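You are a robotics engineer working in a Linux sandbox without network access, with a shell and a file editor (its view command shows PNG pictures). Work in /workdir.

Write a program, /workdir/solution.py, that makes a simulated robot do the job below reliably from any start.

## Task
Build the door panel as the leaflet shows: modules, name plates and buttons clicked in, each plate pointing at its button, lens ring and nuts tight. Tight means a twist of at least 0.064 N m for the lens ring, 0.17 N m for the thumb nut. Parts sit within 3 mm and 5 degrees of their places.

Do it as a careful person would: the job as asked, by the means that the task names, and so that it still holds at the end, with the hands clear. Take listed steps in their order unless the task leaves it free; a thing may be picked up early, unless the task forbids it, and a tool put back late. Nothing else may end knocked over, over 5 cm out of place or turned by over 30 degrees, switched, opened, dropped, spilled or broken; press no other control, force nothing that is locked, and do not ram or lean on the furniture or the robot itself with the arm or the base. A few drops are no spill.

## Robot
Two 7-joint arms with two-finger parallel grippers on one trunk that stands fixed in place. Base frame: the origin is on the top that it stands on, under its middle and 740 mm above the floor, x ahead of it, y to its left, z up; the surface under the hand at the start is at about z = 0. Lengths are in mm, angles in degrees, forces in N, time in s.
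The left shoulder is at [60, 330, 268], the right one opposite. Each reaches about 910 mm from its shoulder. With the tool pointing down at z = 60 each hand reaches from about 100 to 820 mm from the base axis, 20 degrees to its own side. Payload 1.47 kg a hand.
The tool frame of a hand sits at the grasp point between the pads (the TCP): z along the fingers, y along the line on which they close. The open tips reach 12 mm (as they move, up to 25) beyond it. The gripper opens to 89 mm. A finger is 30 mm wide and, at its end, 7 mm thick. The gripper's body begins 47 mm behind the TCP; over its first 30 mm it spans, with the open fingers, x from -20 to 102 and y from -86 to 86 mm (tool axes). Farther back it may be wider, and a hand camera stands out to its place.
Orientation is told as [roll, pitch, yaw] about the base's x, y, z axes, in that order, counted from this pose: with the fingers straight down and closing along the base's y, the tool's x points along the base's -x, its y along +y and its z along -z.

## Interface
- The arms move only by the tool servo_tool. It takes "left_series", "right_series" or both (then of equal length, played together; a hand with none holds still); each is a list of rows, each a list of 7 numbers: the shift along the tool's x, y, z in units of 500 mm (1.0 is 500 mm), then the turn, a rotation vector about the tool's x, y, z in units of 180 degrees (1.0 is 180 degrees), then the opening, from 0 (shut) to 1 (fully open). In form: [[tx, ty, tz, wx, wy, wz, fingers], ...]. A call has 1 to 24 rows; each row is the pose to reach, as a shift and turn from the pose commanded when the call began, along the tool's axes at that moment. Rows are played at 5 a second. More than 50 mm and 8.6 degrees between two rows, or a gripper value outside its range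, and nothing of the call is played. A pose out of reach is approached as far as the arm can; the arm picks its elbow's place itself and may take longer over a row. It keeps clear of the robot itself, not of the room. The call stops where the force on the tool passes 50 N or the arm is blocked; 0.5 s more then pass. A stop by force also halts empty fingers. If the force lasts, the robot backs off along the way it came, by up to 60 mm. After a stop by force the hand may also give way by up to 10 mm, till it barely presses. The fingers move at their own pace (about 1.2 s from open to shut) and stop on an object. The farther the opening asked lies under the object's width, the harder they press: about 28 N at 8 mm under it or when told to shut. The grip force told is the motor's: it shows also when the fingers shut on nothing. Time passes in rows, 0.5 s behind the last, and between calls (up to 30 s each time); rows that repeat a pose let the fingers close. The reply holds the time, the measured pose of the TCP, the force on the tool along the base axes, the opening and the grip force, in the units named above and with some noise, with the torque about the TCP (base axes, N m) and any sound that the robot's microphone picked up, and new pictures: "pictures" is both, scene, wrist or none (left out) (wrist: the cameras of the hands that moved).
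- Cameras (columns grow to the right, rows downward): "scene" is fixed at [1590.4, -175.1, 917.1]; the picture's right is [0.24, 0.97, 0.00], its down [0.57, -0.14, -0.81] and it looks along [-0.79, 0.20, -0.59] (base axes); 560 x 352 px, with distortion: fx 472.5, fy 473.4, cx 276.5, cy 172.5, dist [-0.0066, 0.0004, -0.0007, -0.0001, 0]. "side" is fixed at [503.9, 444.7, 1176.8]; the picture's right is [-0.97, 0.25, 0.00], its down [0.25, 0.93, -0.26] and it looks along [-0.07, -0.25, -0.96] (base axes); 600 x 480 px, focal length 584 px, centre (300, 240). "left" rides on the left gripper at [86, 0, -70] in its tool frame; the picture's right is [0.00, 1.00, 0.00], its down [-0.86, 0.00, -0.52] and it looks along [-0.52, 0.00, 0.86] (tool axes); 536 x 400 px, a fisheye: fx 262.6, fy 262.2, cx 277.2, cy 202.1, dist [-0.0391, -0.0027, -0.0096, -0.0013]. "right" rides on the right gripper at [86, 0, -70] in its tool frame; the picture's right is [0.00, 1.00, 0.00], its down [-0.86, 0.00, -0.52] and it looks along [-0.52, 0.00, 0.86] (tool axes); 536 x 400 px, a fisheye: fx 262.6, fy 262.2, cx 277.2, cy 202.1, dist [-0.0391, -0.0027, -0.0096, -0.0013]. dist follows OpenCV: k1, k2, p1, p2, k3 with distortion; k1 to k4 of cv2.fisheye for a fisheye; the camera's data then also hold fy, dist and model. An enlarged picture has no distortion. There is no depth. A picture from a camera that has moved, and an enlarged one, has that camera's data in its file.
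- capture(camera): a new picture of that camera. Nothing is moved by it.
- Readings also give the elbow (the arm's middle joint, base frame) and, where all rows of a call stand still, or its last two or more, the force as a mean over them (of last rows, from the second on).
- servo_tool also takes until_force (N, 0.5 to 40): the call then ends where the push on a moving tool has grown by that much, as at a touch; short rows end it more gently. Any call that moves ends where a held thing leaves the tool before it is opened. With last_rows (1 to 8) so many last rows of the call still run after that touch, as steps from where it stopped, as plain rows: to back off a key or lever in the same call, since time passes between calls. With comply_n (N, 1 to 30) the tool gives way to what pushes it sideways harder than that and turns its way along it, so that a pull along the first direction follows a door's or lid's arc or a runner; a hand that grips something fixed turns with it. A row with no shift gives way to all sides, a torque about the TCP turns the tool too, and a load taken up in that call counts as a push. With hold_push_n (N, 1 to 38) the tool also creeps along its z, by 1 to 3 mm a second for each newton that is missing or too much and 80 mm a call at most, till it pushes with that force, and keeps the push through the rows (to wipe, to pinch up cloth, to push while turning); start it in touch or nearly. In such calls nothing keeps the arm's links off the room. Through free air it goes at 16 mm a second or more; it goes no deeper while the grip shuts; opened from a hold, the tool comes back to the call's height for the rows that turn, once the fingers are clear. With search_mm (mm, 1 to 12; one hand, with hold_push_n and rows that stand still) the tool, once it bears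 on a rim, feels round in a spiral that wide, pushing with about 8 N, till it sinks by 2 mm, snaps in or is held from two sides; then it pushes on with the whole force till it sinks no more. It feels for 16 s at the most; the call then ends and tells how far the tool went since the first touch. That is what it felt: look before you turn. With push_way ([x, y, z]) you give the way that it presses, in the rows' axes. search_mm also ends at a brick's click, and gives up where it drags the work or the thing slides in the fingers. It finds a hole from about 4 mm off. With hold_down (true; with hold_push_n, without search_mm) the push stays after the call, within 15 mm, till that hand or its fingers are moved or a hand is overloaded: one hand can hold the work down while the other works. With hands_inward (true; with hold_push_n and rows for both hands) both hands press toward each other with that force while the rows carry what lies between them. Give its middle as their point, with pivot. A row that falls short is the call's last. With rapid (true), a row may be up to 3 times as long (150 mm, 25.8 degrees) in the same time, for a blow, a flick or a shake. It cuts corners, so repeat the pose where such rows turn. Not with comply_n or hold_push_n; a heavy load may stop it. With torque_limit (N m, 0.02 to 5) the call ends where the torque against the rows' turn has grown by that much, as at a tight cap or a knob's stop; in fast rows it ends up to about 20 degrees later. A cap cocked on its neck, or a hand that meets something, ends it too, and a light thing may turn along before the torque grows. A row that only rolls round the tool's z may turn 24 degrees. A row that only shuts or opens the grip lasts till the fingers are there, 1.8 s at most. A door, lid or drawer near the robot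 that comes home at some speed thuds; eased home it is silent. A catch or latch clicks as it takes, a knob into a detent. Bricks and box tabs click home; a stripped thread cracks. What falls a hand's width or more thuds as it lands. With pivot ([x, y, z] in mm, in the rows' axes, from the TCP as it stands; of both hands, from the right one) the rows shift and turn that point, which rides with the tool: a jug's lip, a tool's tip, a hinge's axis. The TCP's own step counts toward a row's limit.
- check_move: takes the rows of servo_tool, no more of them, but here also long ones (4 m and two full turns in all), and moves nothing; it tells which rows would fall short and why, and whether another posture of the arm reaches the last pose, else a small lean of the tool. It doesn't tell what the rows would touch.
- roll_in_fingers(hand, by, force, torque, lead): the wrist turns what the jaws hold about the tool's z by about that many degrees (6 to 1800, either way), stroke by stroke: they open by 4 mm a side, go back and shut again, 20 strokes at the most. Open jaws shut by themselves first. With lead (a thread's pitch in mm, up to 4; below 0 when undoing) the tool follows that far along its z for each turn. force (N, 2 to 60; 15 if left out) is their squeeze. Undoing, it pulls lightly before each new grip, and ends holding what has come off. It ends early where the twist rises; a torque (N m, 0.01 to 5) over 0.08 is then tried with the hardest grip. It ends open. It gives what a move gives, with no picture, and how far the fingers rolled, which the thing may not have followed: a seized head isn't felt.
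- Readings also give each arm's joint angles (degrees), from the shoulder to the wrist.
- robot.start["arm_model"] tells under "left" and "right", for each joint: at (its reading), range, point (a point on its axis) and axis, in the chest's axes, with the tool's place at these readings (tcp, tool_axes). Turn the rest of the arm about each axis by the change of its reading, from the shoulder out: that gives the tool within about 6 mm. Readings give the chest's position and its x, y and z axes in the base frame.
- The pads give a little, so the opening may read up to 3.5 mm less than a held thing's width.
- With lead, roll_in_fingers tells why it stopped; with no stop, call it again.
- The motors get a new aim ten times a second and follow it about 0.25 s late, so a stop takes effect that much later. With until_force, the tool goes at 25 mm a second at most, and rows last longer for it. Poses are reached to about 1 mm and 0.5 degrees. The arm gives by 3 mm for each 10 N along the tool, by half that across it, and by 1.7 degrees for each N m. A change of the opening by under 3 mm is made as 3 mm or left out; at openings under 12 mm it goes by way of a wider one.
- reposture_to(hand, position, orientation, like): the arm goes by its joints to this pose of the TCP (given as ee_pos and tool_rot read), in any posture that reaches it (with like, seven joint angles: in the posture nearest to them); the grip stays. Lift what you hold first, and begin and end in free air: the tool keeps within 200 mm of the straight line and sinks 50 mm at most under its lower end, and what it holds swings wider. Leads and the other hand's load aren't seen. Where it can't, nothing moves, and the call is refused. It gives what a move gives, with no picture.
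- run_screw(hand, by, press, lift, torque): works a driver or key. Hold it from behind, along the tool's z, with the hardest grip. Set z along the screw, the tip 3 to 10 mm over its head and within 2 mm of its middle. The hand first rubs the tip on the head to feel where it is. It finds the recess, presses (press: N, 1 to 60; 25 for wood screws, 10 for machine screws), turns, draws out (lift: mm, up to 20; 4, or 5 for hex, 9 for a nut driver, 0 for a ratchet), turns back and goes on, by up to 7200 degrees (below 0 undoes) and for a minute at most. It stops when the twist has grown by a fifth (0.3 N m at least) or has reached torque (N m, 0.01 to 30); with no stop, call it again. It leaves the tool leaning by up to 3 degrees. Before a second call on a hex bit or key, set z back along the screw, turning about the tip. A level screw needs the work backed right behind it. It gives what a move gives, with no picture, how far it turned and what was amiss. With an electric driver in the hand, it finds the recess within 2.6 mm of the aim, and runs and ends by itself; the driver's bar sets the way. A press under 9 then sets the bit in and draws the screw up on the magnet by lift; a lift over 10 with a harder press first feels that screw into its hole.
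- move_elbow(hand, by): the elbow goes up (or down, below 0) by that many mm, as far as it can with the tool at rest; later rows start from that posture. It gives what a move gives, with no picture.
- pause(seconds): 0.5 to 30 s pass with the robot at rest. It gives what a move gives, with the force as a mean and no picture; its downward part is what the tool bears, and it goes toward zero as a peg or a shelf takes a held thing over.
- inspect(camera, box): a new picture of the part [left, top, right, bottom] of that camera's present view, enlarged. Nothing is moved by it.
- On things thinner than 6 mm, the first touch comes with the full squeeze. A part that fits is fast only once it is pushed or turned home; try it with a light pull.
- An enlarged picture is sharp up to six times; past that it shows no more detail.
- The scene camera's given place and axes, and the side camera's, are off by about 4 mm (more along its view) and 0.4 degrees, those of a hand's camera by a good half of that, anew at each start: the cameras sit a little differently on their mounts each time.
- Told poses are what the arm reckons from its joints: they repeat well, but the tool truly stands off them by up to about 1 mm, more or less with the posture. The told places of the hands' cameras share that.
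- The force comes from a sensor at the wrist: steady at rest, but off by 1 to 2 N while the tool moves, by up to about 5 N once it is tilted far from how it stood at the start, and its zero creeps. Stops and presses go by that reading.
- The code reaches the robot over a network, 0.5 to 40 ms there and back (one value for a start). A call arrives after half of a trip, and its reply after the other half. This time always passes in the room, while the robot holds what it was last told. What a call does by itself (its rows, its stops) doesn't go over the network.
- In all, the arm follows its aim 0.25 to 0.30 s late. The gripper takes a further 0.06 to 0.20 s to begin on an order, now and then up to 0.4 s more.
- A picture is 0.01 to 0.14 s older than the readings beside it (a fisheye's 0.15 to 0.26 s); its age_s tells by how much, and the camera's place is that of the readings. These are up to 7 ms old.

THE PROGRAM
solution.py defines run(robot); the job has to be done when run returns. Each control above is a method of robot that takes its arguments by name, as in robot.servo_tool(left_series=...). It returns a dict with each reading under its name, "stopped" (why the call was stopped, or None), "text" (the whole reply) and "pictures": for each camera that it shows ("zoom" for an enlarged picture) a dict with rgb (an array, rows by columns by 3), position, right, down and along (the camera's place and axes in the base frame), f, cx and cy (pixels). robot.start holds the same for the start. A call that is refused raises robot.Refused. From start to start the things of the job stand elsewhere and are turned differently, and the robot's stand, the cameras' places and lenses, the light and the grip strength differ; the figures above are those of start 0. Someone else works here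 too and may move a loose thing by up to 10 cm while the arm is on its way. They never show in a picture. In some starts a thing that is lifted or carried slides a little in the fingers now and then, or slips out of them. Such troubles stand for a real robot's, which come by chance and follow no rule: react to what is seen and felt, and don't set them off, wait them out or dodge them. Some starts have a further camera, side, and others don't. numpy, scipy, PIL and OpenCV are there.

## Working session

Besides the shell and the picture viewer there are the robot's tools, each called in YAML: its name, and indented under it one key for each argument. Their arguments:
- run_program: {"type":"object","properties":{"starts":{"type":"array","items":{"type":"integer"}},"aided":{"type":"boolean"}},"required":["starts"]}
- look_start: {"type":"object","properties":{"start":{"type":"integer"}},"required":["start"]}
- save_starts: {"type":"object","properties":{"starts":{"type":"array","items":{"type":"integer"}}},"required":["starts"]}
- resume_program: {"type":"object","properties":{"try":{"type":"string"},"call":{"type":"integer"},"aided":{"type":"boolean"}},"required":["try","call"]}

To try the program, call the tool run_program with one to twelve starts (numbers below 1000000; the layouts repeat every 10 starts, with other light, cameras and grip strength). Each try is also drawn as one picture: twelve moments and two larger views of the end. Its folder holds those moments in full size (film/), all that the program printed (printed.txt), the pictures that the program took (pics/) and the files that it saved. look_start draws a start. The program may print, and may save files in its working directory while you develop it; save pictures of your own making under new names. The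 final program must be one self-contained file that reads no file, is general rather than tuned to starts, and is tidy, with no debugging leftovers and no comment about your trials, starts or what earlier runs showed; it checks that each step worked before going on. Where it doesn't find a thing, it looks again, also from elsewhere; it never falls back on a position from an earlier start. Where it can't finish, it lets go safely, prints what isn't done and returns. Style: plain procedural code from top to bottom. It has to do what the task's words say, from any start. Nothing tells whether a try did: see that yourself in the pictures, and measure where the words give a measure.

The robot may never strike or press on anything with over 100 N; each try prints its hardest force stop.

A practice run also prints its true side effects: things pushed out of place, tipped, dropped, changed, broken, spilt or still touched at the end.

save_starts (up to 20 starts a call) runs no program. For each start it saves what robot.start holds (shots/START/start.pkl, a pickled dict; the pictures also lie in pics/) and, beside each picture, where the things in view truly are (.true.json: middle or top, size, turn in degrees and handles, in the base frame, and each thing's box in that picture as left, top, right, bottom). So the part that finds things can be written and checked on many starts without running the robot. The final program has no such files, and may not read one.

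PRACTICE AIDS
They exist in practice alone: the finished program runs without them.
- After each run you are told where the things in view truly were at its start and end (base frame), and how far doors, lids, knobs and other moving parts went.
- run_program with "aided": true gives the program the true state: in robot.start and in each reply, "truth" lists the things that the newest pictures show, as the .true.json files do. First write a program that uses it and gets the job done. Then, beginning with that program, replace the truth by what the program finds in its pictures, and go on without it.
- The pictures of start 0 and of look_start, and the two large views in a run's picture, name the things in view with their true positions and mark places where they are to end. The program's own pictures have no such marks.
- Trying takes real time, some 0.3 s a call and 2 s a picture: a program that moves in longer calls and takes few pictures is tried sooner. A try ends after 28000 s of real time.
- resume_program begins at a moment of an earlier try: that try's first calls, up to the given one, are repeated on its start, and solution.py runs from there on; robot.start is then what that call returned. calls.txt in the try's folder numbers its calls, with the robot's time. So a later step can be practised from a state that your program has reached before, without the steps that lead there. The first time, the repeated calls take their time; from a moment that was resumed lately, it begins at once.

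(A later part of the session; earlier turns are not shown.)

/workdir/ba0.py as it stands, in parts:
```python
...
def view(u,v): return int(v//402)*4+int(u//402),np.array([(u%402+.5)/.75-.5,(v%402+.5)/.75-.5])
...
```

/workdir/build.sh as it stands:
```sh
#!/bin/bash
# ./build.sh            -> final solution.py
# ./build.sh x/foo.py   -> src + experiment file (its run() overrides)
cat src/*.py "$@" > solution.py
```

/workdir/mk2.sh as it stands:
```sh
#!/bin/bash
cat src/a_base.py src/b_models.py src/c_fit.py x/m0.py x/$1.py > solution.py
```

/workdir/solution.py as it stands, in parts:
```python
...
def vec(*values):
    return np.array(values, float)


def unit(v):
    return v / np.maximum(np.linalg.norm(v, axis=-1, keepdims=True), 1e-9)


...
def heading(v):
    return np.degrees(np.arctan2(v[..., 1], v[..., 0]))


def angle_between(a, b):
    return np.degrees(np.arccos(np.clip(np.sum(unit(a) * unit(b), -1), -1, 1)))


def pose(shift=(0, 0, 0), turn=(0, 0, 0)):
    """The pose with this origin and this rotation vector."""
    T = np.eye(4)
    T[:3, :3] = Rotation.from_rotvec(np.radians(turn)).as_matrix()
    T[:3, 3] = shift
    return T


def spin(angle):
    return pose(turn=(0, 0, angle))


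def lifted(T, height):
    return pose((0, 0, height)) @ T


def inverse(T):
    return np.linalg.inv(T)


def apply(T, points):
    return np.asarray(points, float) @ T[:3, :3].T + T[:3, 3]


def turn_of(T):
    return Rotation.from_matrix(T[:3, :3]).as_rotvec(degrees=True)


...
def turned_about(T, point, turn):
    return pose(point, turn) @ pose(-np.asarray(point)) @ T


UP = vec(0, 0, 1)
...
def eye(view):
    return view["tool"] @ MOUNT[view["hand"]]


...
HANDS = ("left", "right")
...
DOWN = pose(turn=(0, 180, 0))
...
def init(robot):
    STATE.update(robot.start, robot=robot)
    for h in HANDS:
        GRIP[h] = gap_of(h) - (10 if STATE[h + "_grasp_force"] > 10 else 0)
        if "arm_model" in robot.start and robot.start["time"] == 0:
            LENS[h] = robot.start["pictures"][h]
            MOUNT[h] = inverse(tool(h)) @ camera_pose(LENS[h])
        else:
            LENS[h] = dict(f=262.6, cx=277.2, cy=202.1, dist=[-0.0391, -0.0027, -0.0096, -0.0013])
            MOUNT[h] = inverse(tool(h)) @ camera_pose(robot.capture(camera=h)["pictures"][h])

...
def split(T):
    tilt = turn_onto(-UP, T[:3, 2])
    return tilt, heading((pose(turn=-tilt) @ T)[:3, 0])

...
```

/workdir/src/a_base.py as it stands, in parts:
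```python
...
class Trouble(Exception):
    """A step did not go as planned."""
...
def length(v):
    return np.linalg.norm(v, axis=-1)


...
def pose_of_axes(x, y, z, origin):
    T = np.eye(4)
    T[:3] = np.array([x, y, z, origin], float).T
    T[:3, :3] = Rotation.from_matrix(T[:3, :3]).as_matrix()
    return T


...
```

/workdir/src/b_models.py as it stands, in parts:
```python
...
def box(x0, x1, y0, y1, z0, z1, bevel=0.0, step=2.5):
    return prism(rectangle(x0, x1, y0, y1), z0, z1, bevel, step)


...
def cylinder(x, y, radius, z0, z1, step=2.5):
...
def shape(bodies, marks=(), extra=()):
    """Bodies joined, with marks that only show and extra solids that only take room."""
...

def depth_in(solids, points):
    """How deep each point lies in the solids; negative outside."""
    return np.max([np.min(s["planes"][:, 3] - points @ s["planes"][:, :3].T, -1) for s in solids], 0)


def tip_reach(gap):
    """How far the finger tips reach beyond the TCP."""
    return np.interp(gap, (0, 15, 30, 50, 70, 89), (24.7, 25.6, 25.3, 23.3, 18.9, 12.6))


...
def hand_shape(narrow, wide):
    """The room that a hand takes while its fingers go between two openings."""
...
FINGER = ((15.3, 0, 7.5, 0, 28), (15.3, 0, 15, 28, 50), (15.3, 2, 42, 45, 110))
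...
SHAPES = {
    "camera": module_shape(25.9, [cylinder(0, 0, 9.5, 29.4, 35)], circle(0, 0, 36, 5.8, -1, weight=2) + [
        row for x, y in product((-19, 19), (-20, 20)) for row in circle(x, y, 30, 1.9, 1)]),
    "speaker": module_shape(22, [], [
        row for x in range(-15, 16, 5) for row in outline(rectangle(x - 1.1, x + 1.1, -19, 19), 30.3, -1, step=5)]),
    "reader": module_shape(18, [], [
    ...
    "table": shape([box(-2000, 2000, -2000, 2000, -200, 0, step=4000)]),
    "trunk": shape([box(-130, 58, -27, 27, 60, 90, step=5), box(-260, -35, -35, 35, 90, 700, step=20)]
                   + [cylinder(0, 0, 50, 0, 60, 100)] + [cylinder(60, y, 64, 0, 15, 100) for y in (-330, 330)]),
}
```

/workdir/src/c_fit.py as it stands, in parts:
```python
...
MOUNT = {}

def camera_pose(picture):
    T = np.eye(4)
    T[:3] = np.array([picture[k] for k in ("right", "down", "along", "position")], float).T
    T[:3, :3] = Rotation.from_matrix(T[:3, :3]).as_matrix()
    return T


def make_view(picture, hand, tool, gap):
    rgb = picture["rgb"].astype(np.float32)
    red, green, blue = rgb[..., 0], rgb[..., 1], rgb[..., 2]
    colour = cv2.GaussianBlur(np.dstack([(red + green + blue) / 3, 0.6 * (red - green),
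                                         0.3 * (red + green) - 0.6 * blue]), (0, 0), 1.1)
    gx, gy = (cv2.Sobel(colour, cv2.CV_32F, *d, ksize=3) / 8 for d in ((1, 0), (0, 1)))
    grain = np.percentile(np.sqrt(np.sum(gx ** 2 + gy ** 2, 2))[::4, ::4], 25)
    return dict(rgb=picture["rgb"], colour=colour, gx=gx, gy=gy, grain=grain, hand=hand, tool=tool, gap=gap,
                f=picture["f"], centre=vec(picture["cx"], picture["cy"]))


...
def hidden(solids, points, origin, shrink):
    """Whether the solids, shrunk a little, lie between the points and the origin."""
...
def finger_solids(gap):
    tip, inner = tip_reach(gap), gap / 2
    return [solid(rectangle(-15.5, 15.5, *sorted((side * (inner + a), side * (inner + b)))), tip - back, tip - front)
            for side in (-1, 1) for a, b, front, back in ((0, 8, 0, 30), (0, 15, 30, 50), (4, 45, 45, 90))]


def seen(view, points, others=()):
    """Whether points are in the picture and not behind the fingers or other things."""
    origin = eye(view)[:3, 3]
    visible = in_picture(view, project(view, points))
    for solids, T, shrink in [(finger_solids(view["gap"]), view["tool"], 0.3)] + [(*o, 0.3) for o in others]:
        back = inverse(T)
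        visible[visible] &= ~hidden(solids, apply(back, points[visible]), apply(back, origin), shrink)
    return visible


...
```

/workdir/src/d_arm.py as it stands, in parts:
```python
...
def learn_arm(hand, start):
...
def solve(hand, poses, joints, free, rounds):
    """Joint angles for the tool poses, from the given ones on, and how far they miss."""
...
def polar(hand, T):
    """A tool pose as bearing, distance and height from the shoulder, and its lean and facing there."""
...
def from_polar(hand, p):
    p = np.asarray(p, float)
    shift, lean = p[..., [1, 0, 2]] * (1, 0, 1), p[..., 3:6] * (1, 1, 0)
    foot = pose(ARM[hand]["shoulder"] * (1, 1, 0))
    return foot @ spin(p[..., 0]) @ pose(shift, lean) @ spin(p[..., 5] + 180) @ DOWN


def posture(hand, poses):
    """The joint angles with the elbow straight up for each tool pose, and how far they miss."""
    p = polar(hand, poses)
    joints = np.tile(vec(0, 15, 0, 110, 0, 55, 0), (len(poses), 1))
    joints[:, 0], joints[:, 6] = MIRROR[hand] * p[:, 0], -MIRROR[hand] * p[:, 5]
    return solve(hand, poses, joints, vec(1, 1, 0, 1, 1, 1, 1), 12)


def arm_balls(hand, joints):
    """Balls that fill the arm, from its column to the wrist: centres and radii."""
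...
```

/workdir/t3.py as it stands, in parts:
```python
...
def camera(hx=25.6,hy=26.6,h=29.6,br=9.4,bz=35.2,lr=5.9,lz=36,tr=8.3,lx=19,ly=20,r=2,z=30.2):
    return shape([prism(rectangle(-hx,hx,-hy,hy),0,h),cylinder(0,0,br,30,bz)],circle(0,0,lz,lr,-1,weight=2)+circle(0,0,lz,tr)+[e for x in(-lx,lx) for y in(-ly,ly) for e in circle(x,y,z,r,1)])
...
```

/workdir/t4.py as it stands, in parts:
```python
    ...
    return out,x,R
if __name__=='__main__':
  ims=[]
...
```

```bash
cd /workdir && python3 - <<'E'
import re
s=open('src/b_models.py').read()
a=s.index('def depth_in'); b=s.index('def tip_reach')
s=s[:a]+'''def distance(solids, points):
    """How far each point is from the solids, negative inside: exact for boxes, else rather less."""
    result = np.inf
    for s in solids:
        over = points @ s["planes"][:, :3].T - s["planes"][:, 3]
        far = over.max(-1)
        result = np.minimum(result, np.where(far > 0, length(np.maximum(over, 0)), far) if over.shape[-1] == 6 else far)
    return result


'''+s[b:]
s=s.replace('''    "trunk": shape([box(-130, 58, -27, 27, 60, 90, step=5), box(-260, -35, -35, 35, 90, 700, step=20)]
                   + [cylinder(0, 0, 50, 0, 60, 100)] + [cylinder(60, y, 64, 0, 15, 100) for y in (-330, 330)]),
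''','''    "trunk": shape([box(-130, 58, -27, 27, 60, 90, step=5), box(-260, -35, -35, 35, 90, 700, step=20),
                    cylinder(0, 0, 50, 0, 60, 100)]),
    "column": shape([cylinder(0, 0, 64, 0, 15, 100), cylinder(0, 0, 50, 15, 330, 400)]),
''')
open('src/b_models.py','w').write(s)
s=open('src/c_fit.py').read()
a=s.index('def camera_pose'); b=s.index('def make_view')
s=s[:a]+s[b:]
a=s.index('def tip_reach'); b=s.index('def seen')
s=s[:a]+s[b:]
s=s.replace('''    for solids, T, shrink in [(finger_solids(view["gap"]), view["tool"], 0.3)] + [(*o, 0.3) for o in others]:
        back = inverse(T)
        visible[visible] &= ~hidden(solids, apply(back, points[visible]), apply(back, origin), shrink)
''','''    for solids, T in [(view["fingers"], view["tool"]), *((o["form"]["solids"], o["pose"]) for o in others)]:
        back = inverse(T)
        visible[visible] &= ~hidden(solids, apply(back, points[visible]), apply(back, origin), 0.3)
''')
s=s.replace('''    return dict(rgb=picture["rgb"], colour=colour, gx=gx, gy=gy, grain=grain, hand=hand, tool=tool, gap=gap,
                f=picture["f"], centre=vec(picture["cx"], picture["cy"]))''','''    fingers = hand_shape(round(gap), round(gap))["solids"][:2 * len(FINGER)]
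    return dict(rgb=picture["rgb"], colour=colour, gx=gx, gy=gy, grain=grain, hand=hand, tool=tool, fingers=fingers,
                f=picture["f"], centre=vec(picture["cx"], picture["cy"]))''')
open('src/c_fit.py','w').write(s)
E
cat > src/e_room.py <<'E'


# ---------------------------------------------------------------- what stands where
# A thing has a name, a kind, a shape and a pose. While a hand holds it, "hand" names that hand
# and "hold" is the tool's pose in the thing's frame.

THINGS = []


def add_thing(name, kind, T):
    THINGS.append(dict(name=name, kind=kind, form=SHAPES[kind], pose=T, hand=None, hold=None, done=False))
    return THINGS[-1]


def things_of(*kinds):
    return [thing for thing in THINGS if thing["kind"] in kinds]


def resting(*but):
    """The things that no hand holds, without the given ones."""
    return [thing for thing in THINGS if not thing["hand"] and not any(thing is other for other in but)]


def held(hand):
    return next((thing for thing in THINGS if thing["hand"] == hand), None)


def centre(thing):
    return apply(thing["pose"], thing["form"]["middle"])


def clearance(form, poses, things, far=25.0):
    """The least distance of a shape from the things in each of its poses, up to far."""
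    room = np.full(len(poses), far)
    for thing in things:
        other, relative = thing["form"], inverse(thing["pose"]) @ poses
        outside = np.abs(apply(relative, form["corners"]) - other["middle"]).min(1) - other["size"] / 2
        spread = apply(relative, form["corners"]) - other["middle"]
        outside = np.maximum(spread.min(1), -spread.max(1)) - other["size"] / 2
        near = np.flatnonzero((outside.max(1) < room) & (room > 0))
        if len(near):
            inward = distance(other["solids"], apply(relative[near], form["points"])).min(1)
            outward = distance(form["solids"], apply(inverse(relative[near]), other["points"])).min(1)
            room[near] = np.minimum(room[near], np.minimum(inward, outward))
    return room


def arm_ease(hand, joints, miss):
    """How much room the arm has in each posture: to its joints' limits, to itself and to tall things."""
    low, high = ARM[hand]["range"].T
    ease = np.minimum(joints - low, high - joints).min(1) - 5
    ease = np.minimum(ease, joints[:, 3] - 38)
    balls, radii = arm_balls(hand, joints)
    apart = length(balls[:, :12, None] - balls[:, None, 24:]) - radii[:12, None] - radii[24:]
    ease = np.minimum(ease, apart.min((1, 2)) - 10)
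    for thing in things_of("leaflet", "trunk", "table", "panel"):
        if not thing["hand"]:
            room = distance(thing["form"]["solids"], apply(inverse(thing["pose"]), balls[:, 4:])) - radii[4:]
            ease = np.minimum(ease, room.min(1) - 8)
    return np.where(miss < 1, ease, -100)
E
python3 - <<'E'
s=open('/workdir/src/e_room.py').read()
s=s.replace('''        outside = np.abs(apply(relative, form["corners"]) - other["middle"]).min(1) - other["size"] / 2
''','')
open('/workdir/src/e_room.py','w').write(s)
E
cat > src/f_move.py <<'E'


# ---------------------------------------------------------------- moving and taking pictures

STATE = {}
OPENING = {}
LENS = {}
FULL_GAP = 88.8
PARKED = {"left": (65, 380, 380, 0, 0, 0), "right": (-25, 420, 380, 0, 0, 0)}


def order(control, **arguments):
    try:
        reply = getattr(STATE["robot"], control)(**arguments)
    except STATE["robot"].Refused as refusal:
        raise Trouble(f"{control} was refused: {refusal}")
    STATE.update(reply)
    return reply


def tool(hand):
    turn = Rotation.from_euler("xyz", STATE[hand + "_tool_rot"], degrees=True).as_rotvec()
    return pose(STATE[hand + "_ee_pos"], np.degrees(turn)) @ DOWN


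def gap(hand):
    return STATE[hand + "_finger_gap"]


def joints_of(hand):
    return np.array([STATE[hand + "_joint angles"]])


def series(hand, poses):
    steps = inverse(tool(hand)) @ np.array(poses)
    fingers = np.full(len(steps), np.clip(OPENING[hand] / FULL_GAP, 0, 1))
    return {hand + "_series": np.c_[steps[:, :3, 3] / 500, turn_of(steps) / 180, fingers].tolist()}


def play(hand, poses, **options):
    """Plays tool poses as rows of one call, and keeps track of what the hand holds."""
    reply = order("servo_tool", **series(hand, poses), **options)
    thing = held(hand)
    if thing:
        thing["pose"] = tool(hand) @ inverse(thing["hold"])
        if gap(hand) < thing["width"] - min(5, thing["width"] / 2):
            thing.update(hand=None, lost=True)
            raise Trouble(f"the {thing['name']} slipped out of the fingers")
    return reply


def set_fingers(hand, opening):
    OPENING[hand] = opening
    return play(hand, [tool(hand)])


def follow(hand, poses):
    """Goes through poses in free air."""
    poses = list(poses)
    for _ in range(len(poses) // 22 + 4):
        stop = play(hand, poses[:22])["stopped"]
        if stop and "left the tool" not in stop:
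            raise Trouble(f"the {hand} hand was {stop}")
        apart = [length(T[:3, 3] - tool(hand)[:3, 3]) + 5 * length(turn_of(T @ inverse(tool(hand)))) for T in poses[:22]]
        poses = poses[np.argmin(apart) if stop else 22:]
        if not poses:
            return
    raise Trouble(f"the {hand} hand keeps stopping")


def line(A, B, step):
    """Poses on the straight way from A to B."""
    shift, turn = B[:3, 3] - A[:3, 3], turn_of(B @ inverse(A))
    count = int(max(length(shift) / step, length(turn) / 7)) + 1
    return [pose(shift * k / count) @ turned_about(A, A[:3, 3], turn * k / count) for k in range(1, count + 1)]


def glide(hand, T, step=30):
    follow(hand, line(tool(hand), T, step) + [T])


def settle(hand, T):
    """Takes up what is left between the tool and its aim."""
    for _ in range(3):
        if length(tool(hand)[:3, 3] - T[:3, 3]) < 0.3 and length(turn_of(T @ inverse(tool(hand)))) < 0.2:
            break
        glide(hand, T)


def touch(hand, T, force, step=5):
    """Goes straight toward T, and tells whether the tool met something on the way."""
    for _ in range(3):
        stop = play(hand, line(tool(hand), T, step)[:24], until_force=force)["stopped"]
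        if not stop or "left the tool" not in stop:
            break
    return bool(stop)


def elbow_up(hand):
    if abs(joints_of(hand)[0, 2]) > 15:
        T = tool(hand)
        joints, miss = posture(hand, T[None])
        if arm_ease(hand, joints, miss)[0] > -3 and abs(joints[0, 6] - joints_of(hand)[0, 6]) < 120:
            order("reposture_to", hand=hand, position=STATE[hand + "_ee_pos"], orientation=STATE[hand + "_tool_rot"],
                  like=joints[0].tolist())


def swing(hand, stops, fine):
    """Tool poses through polar stops, in steps that servo_tool takes, each cut into so many parts."""
    poses = []
    for a, b in zip(stops, stops[1:]):
        probe = from_polar(hand, np.linspace(a, b, 9))
        shifts, turns = length(np.diff(probe[:, :3, 3], axis=0)), length(turn_of(probe[1:] @ inverse(probe[:-1])))
        count = int(8 * max(shifts.max() / 44, turns.max() / 7.5)) + 1
        poses += list(from_polar(hand, np.linspace(a, b, count * fine + 1)[1:]))
    return np.array(poses)


def hand_room(hand, poses, but=()):
    """The room around the hand and what it holds, in each pose."""
    thing, things = held(hand), resting(*but)
    narrow = round(thing["width"] if thing else min(gap(hand), OPENING[hand]))
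    room = clearance(hand_shape(narrow, max(narrow, round(OPENING[hand]), round(gap(hand)))), poses, things)
    return np.minimum(room, clearance(thing["form"], poses @ inverse(thing["hold"]), things)) if thing else room


def route(hand, target):
    """The rows of a free way to the target, as low as will do, or None."""
    a, b = polar(hand, tool(hand)), polar(hand, target)
    a[5] += 360 * round((-MIRROR[hand] * joints_of(hand)[0, 6] - a[5]) / 360)
    ways = [[a, b]]
    for rise, pull in product((0, 30, 70, 130, 210, 300), (0, 0.8)):
        ups = [p + (0, 0, max(a[2], b[2]) + rise - p[2], 0, 0, 0) for p in (a, b)]
        for up, p in zip(ups, (a, b)):
            up[1] += np.clip(np.clip(p[1], 330, 560) - p[1], *(pull * (up[2] - p[2]) * vec(-1, 1)))
        ways.append([a, *ups, b])
    margin = min(12, *hand_room(hand, np.array([tool(hand), target]))) - 1.5
    least = min(0, arm_ease(hand, joints_of(hand), np.zeros(1))[0]) - 3
    for stops in ways:
        if hand_room(hand, swing(hand, stops, 3)).min() < margin:
            continue
        poses, steps = swing(hand, stops, 1), [(joints_of(hand), np.zeros(1))]
        for T in poses:
            steps.append(solve(hand, T[None], steps[-1][0], np.ones(7), 4))
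        if arm_ease(hand, *map(np.concatenate, zip(*steps))).min() >= least and in_reach(hand, poses):
            return list(poses)
    return None


def in_reach(hand, poses):
    some = np.unique(np.linspace(0, len(poses) - 1, 24).round().astype(int))
    return "every row is in reach" in order("check_move", **series(hand, poses[some]))["text"]


def travel(hand, target, opening=None):
    """Goes to the target, clear of everything; tells whether there was a way."""
    elbow_up(hand)
    before = OPENING[hand]
    OPENING[hand] = before if opening is None else opening
    poses = route(hand, target)
    if poses is None:
        OPENING[hand] = before
        return False
    follow(hand, poses + [target] * 2)
    return True


def go(hand, target, opening=None):
    if not travel(hand, target, opening):
        raise Trouble(f"the {hand} hand finds no free way")


def park(hand):
    target = from_polar(hand, PARKED[hand])
    if length(tool(hand)[:3, 3] - target[:3, 3]) > 30:
        go(hand, target)


def photo(hand, points, border=0):
    """An enlarged picture of these points from the hand's camera."""
    lens, local = LENS[hand], apply(inverse(tool(hand) @ MOUNT[hand]), points)
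    off = np.radians(angle_between(local, UP))
    bent = off * np.polyval([*lens["dist"][::-1], 1], off ** 2)
    size = np.array(lens["rgb"].shape[1::-1]) - 1
    pixels = np.clip((lens["cx"], lens["cy"]) + lens["f"] * bent[:, None] * unit(local[:, :2]), 0, size)
    half = int(np.clip(np.ptp(pixels, axis=0).max() / 2 + lens["f"] * border / length(local).mean(), 40, 150))
    u, v = np.clip((pixels.min(0) + pixels.max(0)) / 2, half, size - half).astype(int).tolist()
    picture = order("inspect", camera=hand, box=[u - half, v - half, u + half, v + half])["pictures"]["zoom"]
    return make_view(picture, hand, tool(hand), gap(hand))


def begin(robot):
    STATE.update(robot.start, robot=robot)
    THINGS.clear()
    add_thing("table", "table", pose())
    add_thing("trunk", "trunk", pose())
    for hand in HANDS:
        learn_arm(hand, robot.start)
        add_thing(hand + " arm", "column", pose(ARM[hand]["shoulder"] * (1, 1, 0)))
        LENS[hand], OPENING[hand] = robot.start["pictures"][hand], FULL_GAP
        MOUNT[hand] = inverse(tool(hand)) @ pose_of_axes(*(LENS[hand][k] for k in ("right", "down", "along", "position")))
E
cat > x/dbg.py <<'E'


# ================= development only
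import pickle, time
SHOTS = []
T0 = time.time()
_make_view = make_view
def make_view(picture, hand, T, g):
    v = _make_view(picture, hand, T, g)
    import inspect as _i
    tag = "<".join(f.function for f in _i.stack()[2:5])
    SHOTS.append(dict(picture, rgb=cv2.imencode('.png', picture['rgb'])[1], tag=tag, hand=hand, pose=(T[:3, 3], T[:3, :3]), gap=g, mount=MOUNT[hand].copy(), joints=STATE[hand + "_joint angles"],
                      time=STATE["time"], things=[(t["name"], t["kind"], t["pose"].copy(), t["hand"]) for t in THINGS]))
    v["index"] = len(SHOTS) - 1
    return v
def dump(): pickle.dump(SHOTS, open('shots.pkl', 'wb'))
def extra(r): return " | ".join(l for l in r["text"].split("\n") if l and not l.startswith(("left_", "right_", "time", "chest", "left joints", "right joints")))
def st(h, tag=""):
    r = STATE
    print(f"{tag} t={r['time']} real={time.time()-T0:.0f} p={r[h+'_ee_pos']} rpy={r[h+'_tool_rot']} F={r[h+'_wrist_force']} T={r[h+'_ft_torque']} gap={r[h+'_finger_gap']} q={r[h+'_joint angles']}", extra(r))
def show(T): return f"{T[:3,3].round(2)} yaw {heading(T[:3,0]):.2f} tilt {angle_between(T[:3,2],UP):.2f}"
E
cat > x/e12.py <<'E'

def run(robot):
    begin(robot)
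    for h in HANDS:
        st(h, "start"); glide(h, lifted(tool(h), 400 - tool(h)[2, 3]))
    h = "left"
    order("move_elbow", hand=h, by=200); st(h, "move_elbow")
    elbow_up(h); st(h, "elbow_up")
    park(h); st(h, "parked")
    elbow_up(h); st(h, "elbow_up")
    park("right"); st("right", "parked"); elbow_up("right"); st("right", "elbow_up")
    go(h, from_polar(h, (-45, 330, 300, 0, 0, 0))); st(h, "over"); elbow_up(h); st(h, "elbow_up")
    # probes
    for az, r, z in ((-88, 120, 32), (-93, 173, 32), (-100, 199, 35), (-86, 325, 32), (-83, 348, 32), (-88, 258, 32), (-10, 135, 35), (0, 170, 35), (-35, 165, 35)):
        for lx, ly in ((0, 0), (0, 15), (0, 30), (0, 45), (0, 60), (30, 0), (-30, 0), (30, 30), (-30, 30), (50, 0), (-50, 0)):
            for f in (0, 90, -90, 160):
                p = vec(az, r, z, lx, ly, f); T = from_polar(h, p)
                q, m = posture(h, T[None]); e = arm_ease(h, q, m)[0]; c = clearance(hand_shape(18, 28), T[None], [t for t in THINGS if t["kind"] != "table"], 60)[0]
                if e < -8 or c < -3 or (min(e, c) > 22): continue
                a = polar(h, tool(h)); up = p + (0, 60, 120, 0, 0, 0)
                W = swing(h, [a, up, p], 1); some = np.unique(np.linspace(0, len(W) - 1, 24).round().astype(int))
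                OPENING[h] = 28
                t = order("check_move", **series(h, W[some]))["text"]
                print(p, "ease %.0f clear %.0f" % (e, c), q[0].round(), "OK" if "every row is in reach" in t else t[:330].replace("\n", " "))
    st(h, "probed")
    # pictures of the right gripper
    for gapw in (28, 64):
        go("right", pose((430, -60, 330)) @ spin(180) @ DOWN, gapw)
        for turn in (0, 90):
            glide("right", pose((430, -60, 330)) @ spin(180 + turn) @ DOWN)
            T = pose((430, 190, 330), (-75, 0, 0)) @ spin(90) @ DOWN
            if length(tool(h)[:3, 3] - T[:3, 3]) > 5: go(h, T, 88)
            photo(h, apply(tool("right"), [(0, 0, -50)]), 120); SHOTS[-1]["other"] = (tool("right"), gap("right"))
    dump()
E
./build.sh x/dbg.py x/e12.py; python3 -c "
import solution as S, numpy as np
T=S.pose((430, 190, 330), (-75, 0, 0)) @ S.spin(90) @ S.DOWN; print(T.round(2))"
```

```text
[[-0.0e+00 -1.0e+00  0.0e+00  4.3e+02]
 [-2.6e-01  0.0e+00 -9.7e-01  1.9e+02]
 [ 9.7e-01 -0.0e+00 -2.6e-01  3.3e+02]
 [ 0.0e+00  0.0e+00  0.0e+00  1.0e+00]]
```

```bash
cd /workdir && sed -i 's/T = pose((430, 190, 330), (-75, 0, 0))/T = pose((430, 190, 300), (-90, 0, 0))/' x/e12.py && ./build.sh x/dbg.py x/e12.py && cat > mock.py <<'E'
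import pickle,numpy as np
class Mock:
    class Refused(Exception): pass
    def __init__(s,g,start):
        s.g=g; s.start=pickle.load(open(f'shots/{start}/start.pkl','rb')); s.q={h:np.array([s.start[h+'_joint angles']]) for h in('left','right')}
        s.gap={h:88.8 for h in s.q}; s.t=0; s.calls=0; s.width={h:0 for h in s.q}; s.minease=99
    def T(s,h): return s.g['forward'](h,s.q[h])[2][0]
    def reply(s,text='',stopped=None,**k):
        g=s.g; r=dict(time=round(s.t,1),text=text,stopped=stopped,pictures={}); s.calls+=1
        for h in s.q:
            T=s.T(h); r[h+'_ee_pos']=T[:3,3].round(1).tolist(); r[h+'_tool_rot']=g['Rotation'].from_matrix((T@g['DOWN'])[:3,:3]).as_euler('xyz',degrees=True).round(1).tolist()
            r[h+'_joint angles']=s.q[h][0].round(1).tolist(); r[h+'_finger_gap']=s.gap[h]; r[h+'_wrist_force']=[0,0,0]; r[h+'_ft_torque']=[0,0,0]; r[h+'_grasp_force']=0
        r.update(k); return r
    def servo_tool(s,left_series=None,right_series=None,**o):
        g=s.g
        for h,rows in(('left',left_series),('right',right_series)):
            if not rows: continue
            assert 1<=len(rows)<=24,len(rows)
            T0=s.T(h); last=np.eye(4)
            for r in np.array(rows):
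                D=g['pose'](r[:3]*500,r[3:6]*180); E=g['inverse'](last)@D; last=D; w=g['turn_of'](E)
                assert np.linalg.norm(E[:3,3])<=50 and (np.linalg.norm(w)<=8.6 or (np.linalg.norm(w[:2])<.5 and abs(w[2])<=24.01)),(E,w)
                s.q[h],m=g['solve'](h,(T0@D)[None],s.q[h],np.ones(7),6); s.gap[h]=max(r[6]*88.8,s.width[h]); s.t+=.2
                e=g['arm_ease'](h,s.q[h],m)[0]
                if e<-8: print('   MOCK ease',h,round(e),s.q[h].round())
        s.t+=.5
        return s.reply()
    def check_move(s,**k): return s.reply('every row is in reach')
    def move_elbow(s,**k): return s.reply()
    def pause(s,**k): return s.reply()
    def reposture_to(s,hand,position,orientation,like): s.q[hand]=np.array([like]); s.t+=2; return s.reply()
    def inspect(s,camera,box):
        assert 0<=box[0]<box[2]<=536 and 0<=box[1]<box[3]<=400,box
        L=s.start['pictures'][camera]; f=L['f']; a=(np.array(box,float).reshape(2,2)-(L['cx'],L['cy']))/f; a=np.tan(a); F=536/(a[1]-a[0]).mean()
        return s.reply(pictures={'zoom':dict(rgb=np.zeros((536,536,3),np.uint8),f=F,cx=-a[0,0]*F,cy=-a[0,1]*F)})
def load():
    g={'__name__':'sol'}; exec(compile(open('solution.py').read(),'solution.py','exec'),g); return g
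if __name__=='__main__':
    import sys
    g=load(); m=Mock(g,int(sys.argv[1])); g['run'](m); print(m.t,m.calls)
E
time python3 mock.py 9 | cut -c1-220 | (head -30; echo; tail -5); rm -f shots.pkl
```

```text
start t=0.0 real=0 p=[501.7, 382.3, 257.5] rpy=[0.0, -0.1, 0.1] F=[0.0, 0.0, -0.2] T=[0.0, 0.01, 0.0] gap=88.7 q=[90.6, -51.8, -71.3, 114.6, -48.2, 88.3, -148.8] 
start t=1.7 real=0 p=[388.6, -47.6, 334.4] rpy=[0.0, 0.0, -0.0] F=[0, 0, 0] T=[0, 0, 0] gap=88.8 q=[36.5, -8.9, 3.8, 109.1, 0.6, 79.8, -139.8] 
move_elbow t=3.0 real=0 p=[501.4, 381.9, 400.3] rpy=[0.0, -0.1, 0.1] F=[0, 0, 0] T=[0, 0, 0] gap=88.8 q=[96.3, -42.4, -65.7, 91.1, -39.6, 105.2, -154.4] 
elbow_up t=3.0 real=0 p=[501.4, 381.9, 400.3] rpy=[0.0, -0.1, 0.1] F=[0, 0, 0] T=[0, 0, 0] gap=88.8 q=[96.3, -42.4, -65.7, 91.1, -39.6, 105.2, -154.4] 
parked t=11.0 real=0 p=[220.4, 674.3, 380.0] rpy=[0.0, 0.0, -115.0] F=[0, 0, 0] T=[0, 0, 0] gap=88.8 q=[2.5, -32.5, -47.8, 109.2, -23.5, 93.6, 22.9] 
elbow_up t=13.0 real=0 p=[220.4, 674.3, 380.0] rpy=[0.0, -0.0, -115.0] F=[0, 0, 0] T=[0, 0, 0] gap=88.8 q=[-65.0, -18.1, 0.0, 110.4, -0.0, 87.7, 0.0] 
parked t=20.0 real=0 p=[440.5, -507.6, 380.0] rpy=[0.0, -0.0, 155.0] F=[0, 0, 0] T=[0, 0, 0] gap=88.8 q=[-2.8, -11.2, -19.4, 103.2, -3.7, 87.4, 3.3] 
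elbow_up t=22.0 real=0 p=[440.5, -507.6, 380.0] rpy=[0.0, -0.0, 155.0] F=[0, 0, 0] T=[0, 0, 0] gap=88.8 q=[-25.0, -10.5, 0.0, 103.3, -0.0, 87.3, -0.0] 
over t=26.3 real=0 p=[293.1, 96.6, 300.0] rpy=[0.0, -0.0, 135.0] F=[0, 0, 0] T=[0, 0, 0] gap=88.8 q=[-9.6, -41.4, 39.9, 131.0, 25.2, 83.7, -25.5] 
elbow_up t=28.3 real=0 p=[293.1, 96.6, 300.0] rpy=[0.0, -0.0, 135.0] F=[0, 0, 0] T=[0, 0, 0] gap=88.8 q=[45.0, -29.2, 0.0, 132.4, -0.0, 76.8, -0.0] 
[-88. 120.  32.   0.  30.   0.] ease 4 clear 29 [ 88. -17.   0. 172.  -0.  54.  -0.] OK
[-88. 120.  32.   0.  30.  90.] ease 4 clear 24 [ 88. -17.   0. 172.   0.  54.  90.] OK
[-88. 120.  32.   0.  30. -90.] ease 4 clear 24 [ 88. -17.   0. 172.  -0.  54. -90.] OK
[-88. 120.  32.   0.  30. 160.] ease 4 clear 9 [ 88. -17.   0. 172.   0.  54. 160.] OK
[-88. 120.  32.   0.  45.   0.] ease 16 clear 25 [ 88.   1.   0. 160.  -0.  64.  -0.] OK
[-88. 120.  32.   0.  45.  90.] ease 16 clear 22 [ 88.   1.   0. 160.   0.  64.  90.] OK
[-88. 120.  32.   0.  45. -90.] ease 16 clear 22 [ 88.   1.   0. 160.  -0.  64. -90.] OK
[-88. 120.  32.   0.  45. 160.] ease 10 clear 24 [ 88.   1.   0. 160.   0.  64. 160.] OK
[-88. 120.  32.   0.  60.   0.] ease -6 clear 16 [ 88.  17.   0. 149.  -0.  75.  -0.] OK
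[-88. 120.  32.   0.  60.  90.] ease -6 clear 7 [ 88.  17.   0. 149.   0.  75.  90.] OK
[-88. 120.  32.   0.  60. -90.] ease -6 clear 7 [ 88.  17.   0. 149.  -0.  75. -90.] OK
[-88. 120.  32.   0.  60. 160.] ease -6 clear 20 [ 88.  17.   0. 149.   0.  75. 160.] OK
[-88. 120.  32.  30.  30.   0.] ease -5 clear 18 [112.  -5.   0. 166. -16.  60.  37.] OK
[-88. 120.  32.  30.  30.  90.] ease -5 clear 22 [112.  -5.   0. 166. -16.  60. 127.] OK
[-88. 120.  32.  30.  30. -90.] ease -5 clear 22 [112.  -5.   0. 166. -16.  60. -53.] OK
[-88. 120.  32. -30.  30.   0.] ease 10 clear 28 [ 64.  -5.   0. 166.  16.  60. -37.] OK
[-88. 120.  32. -30.  30.  90.] ease 10 clear 23 [ 64.  -5.   0. 166.  16.  60.  53.] OK
[-88. 120.  32. -30.  30. -90.] ease 10 clear 23 [  64.   -5.    0.  166.   16.   60. -127.] OK
[-88. 120.  32. -30.  30. 160.] ease 10 clear 26 [ 64.  -5.   0. 166.  16.  60. 123.] OK
[-88. 120.  32.  50.   0.   0.] ease 4 clear 34 [141.  -5.   0. 172. -32.  61.  81.] OK

[-35. 165.  35. -50.   0.  90.] ease 9 clear 44 [ -8.  -2.   0. 167.  40.  61.  12.] OK
[-35. 165.  35. -50.   0. -90.] ease 2 clear 44 [  -8.   -2.    0.  167.   40.   61. -168.] OK
[-35. 165.  35. -50.   0. 160.] ease 9 clear 29 [ -8.  -2.   0. 167.  40.  61.  82.] OK
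probed t=28.3 real=2 p=[293.1, 96.6, 300.0] rpy=[0.0, -0.0, 135.0] F=[0, 0, 0] T=[0, 0, 0] gap=88.8 q=[45.0, -29.2, 0.0, 132.4, -0.0, 76.8, -0.0] every row is in reach
49.60000000000013 233solution.py:565: UserWarning: Gimbal lock detected. Setting third angle to zero since it is not possible to uniquely determine all angles.
  reply = getattr(STATE["robot"], control)(**arguments)

real	0m2.619s
user	0m2.753s
sys	0m0.058s
```

run_program:
  starts: [9]

```text
start 9: the program crashed; ended at 5 s after 8 calls; force stops 0; side effects: none; picture: runs/015_start9/film.png
truly, at the start (base frame, mm): side rail middle [494.0, 0.0, 23.0], turned 135.0 degrees; end block middle [403.0, 152.0, 18.0], turned -57.0 degrees; side rail middle [634.0, 16.0, 20.0], turned -60.0 degrees; end block middle [375.0, 252.0, 17.0], turned 167.0 degrees; camera module middle [601.0, -271.0, 26.0], turned -95.0 degrees; speaker module middle [685.0, -437.0, 15.0], turned -50.0 degrees; reader module middle [749.0, -152.0, 23.0], turned -77.0 degrees; lens ring middle [716.0, -257.0, 14.0], turned 22.0 degrees; white name plate middle [101.0, 193.0, 12.0], turned 77.0 degrees; call button middle [285.0, 127.0, 16.0], turned -154.0 degrees; yellow name plate middle [237.0, 60.0, 16.0], turned 135.0 degrees; call button middle [220.0, 161.0, 16.0], turned -171.0 degrees; green name plate middle [103.0, -15.0, 8.0], turned -16.0 degrees; call button middle [193.0, 221.0, 16.0], turned -114.0 degrees; thumb nut middle [223.0, 258.0, 16.0], turned 135.0 degrees; thumb nut middle [207.0, 390.0, 8.0], turned 118.0 degrees
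truly, at the end (base frame, mm): side rail middle [494.0, 0.0, 23.0], turned 135.0 degrees; end block middle [403.0, 152.0, 18.0], turned -57.0 degrees; side rail middle [634.0, 16.0, 20.0], turned -60.0 degrees; end block middle [375.0, 252.0, 17.0], turned 167.0 degrees; camera module middle [601.0, -271.0, 26.0], turned -95.0 degrees; speaker module middle [685.0, -437.0, 15.0], turned -50.0 degrees; reader module middle [749.0, -152.0, 23.0], turned -77.0 degrees; lens ring middle [716.0, -257.0, 14.0], turned 22.0 degrees; white name plate middle [101.0, 193.0, 12.0], turned 77.0 degrees; call button middle [285.0, 127.0, 16.0], turned -154.0 degrees; yellow name plate middle [237.0, 60.0, 16.0], turned 135.0 degrees; call button middle [220.0, 161.0, 16.0], turned -171.0 degrees; green name plate middle [103.0, -15.0, 8.0], turned -16.0 degrees; call button middle [193.0, 221.0, 16.0], turned -114.0 degrees; thumb nut middle [223.0, 258.0, 16.0], turned 135.0 degrees; thumb nut middle [207.0, 390.0, 8.0], turned 118.0 degrees
start t=0.0 real=0 p=[501.7, 382.3, 257.5] rpy=[0.0, -0.1, 0.1] F=[0.0, 0.0, -0.2] T=[0.0, 0.01, 0.0] gap=88.7 q=[90.6, -51.8, -71.3, 114.6, -48.2, 88.3, -148.8] 
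start t=1.8 real=1 p=[388.3, -47.6, 334.5] rpy=[0.0, 0.0, 0.0] F=[0.1, 0.0, 0.0] T=[0.0, 0.01, 0.0] gap=88.7 q=[36.5, -8.9, 3.8, 109.1, 0.6, 79.8, -139.8] 
move_elbow t=4.3 real=3 p=[501.1, 382.3, 400.0] rpy=[0.1, -0.1, 0.1] F=[-0.1, -0.1, -0.2] T=[0.02, -0.02, 0.0] gap=88.7 q=[71.8, -16.1, -66.3, 93.7, -14.8, 92.7, -174.3] left hand out of reach, approached as far as the arm can: row 1
elbow_up t=4.3 real=3 p=[501.1, 382.3, 400.0] rpy=[0.1, -0.1, 0.1] F=[-0.1, -0.1, -0.2] T=[0.02, -0.02, 0.0] gap=88.7 q=[71.8, -16.1, -66.3, 93.7, -14.8, 92.7, -174.3] left hand out of reach, approached as far as the arm can: row 1
Traceback (most recent call last):
  File "solution.py", line 782, in run
    park(h); st(h, "parked")
    ~~~~^^^
  File "solution.py", line 727, in park
    go(hand, target)
    ~~^^^^^^^^^^^^^^
  File "solution.py", line 721, in go
    raise Trouble(f"the {hand} hand finds no free way")
<run_path>.Trouble: the left hand finds no free way
```

```bash
cd /workdir && python3 - <<'E'
s=open('src/f_move.py').read()
a=s.index('def elbow_up'); b=s.index('def swing')
s=s[:a]+'''def reposture(hand, T):
    """Takes the arm by its joints to this tool pose, with the elbow straight up."""
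    angles = Rotation.from_matrix((T @ DOWN)[:3, :3]).as_euler("xyz", degrees=True)
    order("reposture_to", hand=hand, position=T[:3, 3].tolist(), orientation=angles.tolist(),
          like=posture(hand, T[None])[0][0].tolist())


def elbow_up(hand):
    joints, miss = posture(hand, tool(hand)[None])
    change = np.abs(joints - joints_of(hand))[0]
    if change[2] > 15 and change[6] < 120 and arm_ease(hand, joints, miss)[0] > -3:
        reposture(hand, tool(hand))


'''+s[b:]
open('src/f_move.py','w').write(s)
s=open('x/e12.py').read()
a=s.index('    order("move_elbow"'); b=s.index('    go(h, from_polar(h, (-45')
s=s[:a]+'''    for k in HANDS: reposture(k, from_polar(k, PARKED[k])); st(k, "parked")
'''+s[b:]
open('x/e12.py','w').write(s)
E
./build.sh x/dbg.py x/e12.py; python3 mock.py 9 2>&1 | tail -2 | cut -c1-200; rm -f shots.pkl
```

```text
probed t=13.3 real=1 p=[293.1, 96.6, 300.0] rpy=[0.0, -0.0, 135.0] F=[0, 0, 0] T=[0, 0, 0] gap=88.8 q=[45.0, -29.2, 0.0, 132.4, -0.0, 76.8, -0.0] every row is in reach
34.59999999999997 226
```

run_program:
  starts: [9]

```text
start 9: the program ran to its end; ended at 44 s after 226 calls; force stops 0; side effects: none; picture: runs/016_start9/film.png
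truly, at the start (base frame, mm): side rail middle [494.0, 0.0, 23.0], turned 135.0 degrees; end block middle [403.0, 152.0, 18.0], turned -57.0 degrees; side rail middle [634.0, 16.0, 20.0], turned -60.0 degrees; end block middle [375.0, 252.0, 17.0], turned 167.0 degrees; camera module middle [601.0, -271.0, 26.0], turned -95.0 degrees; speaker module middle [685.0, -437.0, 15.0], turned -50.0 degrees; reader module middle [749.0, -152.0, 23.0], turned -77.0 degrees; lens ring middle [716.0, -257.0, 14.0], turned 22.0 degrees; white name plate middle [101.0, 193.0, 12.0], turned 77.0 degrees; call button middle [285.0, 127.0, 16.0], turned -154.0 degrees; yellow name plate middle [237.0, 60.0, 16.0], turned 135.0 degrees; call button middle [220.0, 161.0, 16.0], turned -171.0 degrees; green name plate middle [103.0, -15.0, 8.0], turned -16.0 degrees; call button middle [193.0, 221.0, 16.0], turned -114.0 degrees; thumb nut middle [223.0, 258.0, 16.0], turned 135.0 degrees; thumb nut middle [207.0, 390.0, 8.0], turned 118.0 degrees
truly, at the end (base frame, mm): side rail middle [494.0, 0.0, 23.0], turned 135.0 degrees; end block middle [403.0, 152.0, 18.0], turned -57.0 degrees; side rail middle [634.0, 16.0, 20.0], turned -60.0 degrees; end block middle [375.0, 252.0, 17.0], turned 167.0 degrees; camera module middle [601.0, -271.0, 26.0], turned -95.0 degrees; speaker module middle [685.0, -437.0, 15.0], turned -50.0 degrees; reader module middle [749.0, -152.0, 23.0], turned -77.0 degrees; lens ring middle [716.0, -257.0, 14.0], turned 22.0 degrees; white name plate middle [101.0, 193.0, 12.0], turned 77.0 degrees; call button middle [285.0, 127.0, 16.0], turned -154.0 degrees; yellow name plate middle [237.0, 60.0, 16.0], turned 135.0 degrees; call button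 middle [220.0, 161.0, 16.0], turned -171.0 degrees; green name plate middle [103.0, -15.0, 8.0], turned -16.0 degrees; call button middle [193.0, 221.0, 16.0], turned -114.0 degrees; thumb nut middle [223.0, 258.0, 16.0], turned 135.0 degrees; thumb nut middle [207.0, 390.0, 8.0], turned 118.0 degrees
   0.  30.  90.] ease 12 clear 60 [ 35.  -8.   0. 164.   0.  55.  90.] OK
[-35. 165.  35.   0.  30. -90.] ease 12 clear 60 [ 35.  -8.   0. 164.  -0.  55. -90.] OK
[-35. 165.  35.   0.  30. 160.] ease 10 clear 52 [ 35.  -8.   0. 164.   0.  55. 160.] OK
[-35. 165.  35.   0.  45. 160.] ease 10 clear 60 [ 35.   7.   0. 151.   0.  67. 160.] OK
[-35. 165.  35.   0.  60. 160.] ease 10 clear 60 [ 35.  21.   0. 140.   0.  79. 160.] OK
[-35. 165.  35.  30.   0.   0.] ease -3 clear 60 [ 63. -25.   0. 179. -37.  47.  59.] OK
[-35. 165.  35.  30.   0.  90.] ease -3 clear 44 [ 63. -25.   0. 179. -37.  47. 149.] OK
[-35. 165.  35.  30.   0. -90.] ease -3 clear 44 [ 63. -25.   0. 179. -37.  47. -31.] OK
[-35. 165.  35. -30.   0.   0.] ease -3 clear 60 [  7. -25.   0. 179.  37.  47. -59.] OK
[-35. 165.  35. -30.   0.  90.] ease -3 clear 45 [  7. -25.   0. 179.  37.  47.  31.] OK
[-35. 165.  35. -30.   0. -90.] ease -3 clear 45 [   7.  -25.    0.  179.   37.   47. -149.] OK
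[-35. 165.  35. -30.   0. 160.] ease -3 clear 21 [  7. -25.   0. 179.  37.  47. 101.] OK
[-35. 165.  35.  30.  30.   0.] ease 18 clear 60 [ 55.   1.   0. 158. -19.  62.  35.] OK
[-35. 165.  35.  30.  30.  90.] ease 18 clear 60 [ 56.   1.   0. 158. -19.  62. 125.] OK
[-35. 165.  35.  30.  30. -90.] ease 18 clear 60 [ 55.   1.   0. 158. -19.  62. -55.] OK
[-35. 165.  35. -30.  30.   0.] ease 18 clear 60 [ 15.   1.   0. 158.  19.  62. -35.] OK
[-35. 165.  35. -30.  30.  90.] ease 18 clear 60 [ 15.   1.   0. 158.  19.  62.  55.] OK
[-35. 165.  35. -30.  30. -90.] ease 18 clear 60 [  15.    1.    0.  158.   19.   62. -125.] OK
[-35. 165.  35. -30.  30. 160.] ease 18 clear 60 [ 15.   1.   0. 158.  19.  62. 125.] OK
[-35. 165.  35.  50.   0.   0.] ease 9 clear 60 [ 78.  -2.   0. 167. -40.  61.  78.] OK
[-35. 165.  35.  50.   0.  90.] ease 2 clear 46 [ 78.  -2.   0. 167. -40.  61. 168.] OK
[-35. 165.  35.  50.   0. -90.] ease 9 clear 46 [ 78.  -2.   0. 167. -40.  61. -12.] OK
[-35. 165.  35. -50.   0.   0.] ease 9 clear 60 [ -8.  -2.   0. 167.  40.  61. -78.] OK
[-35. 165.  35. -50.   0.  90.] ease 9 clear 44 [ -8.  -2.   0. 167.  40.  61.  12.] OK
[-35. 165.  35. -50.   0. -90.] ease 2 clear 44 [  -8.   -2.    0.  167.   40.   61. -168.] OK
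[-35. 165.  35. -50.   0. 160.] ease 9 clear 29 [ -8.  -2.   0. 167.  40.  61.  82.] OK
probed t=16.6 real=53 p=[292.7, 95.9, 300.0] rpy=[0.0, -0.1, 135.1] F=[-0.2, 0.1, -0.3] T=[-0.02, -0.03, 0.0] gap=88.7 q=[45.7, -29.2, -0.4, 132.3, -0.2, 76.9, 0.5] every row is in reach
```

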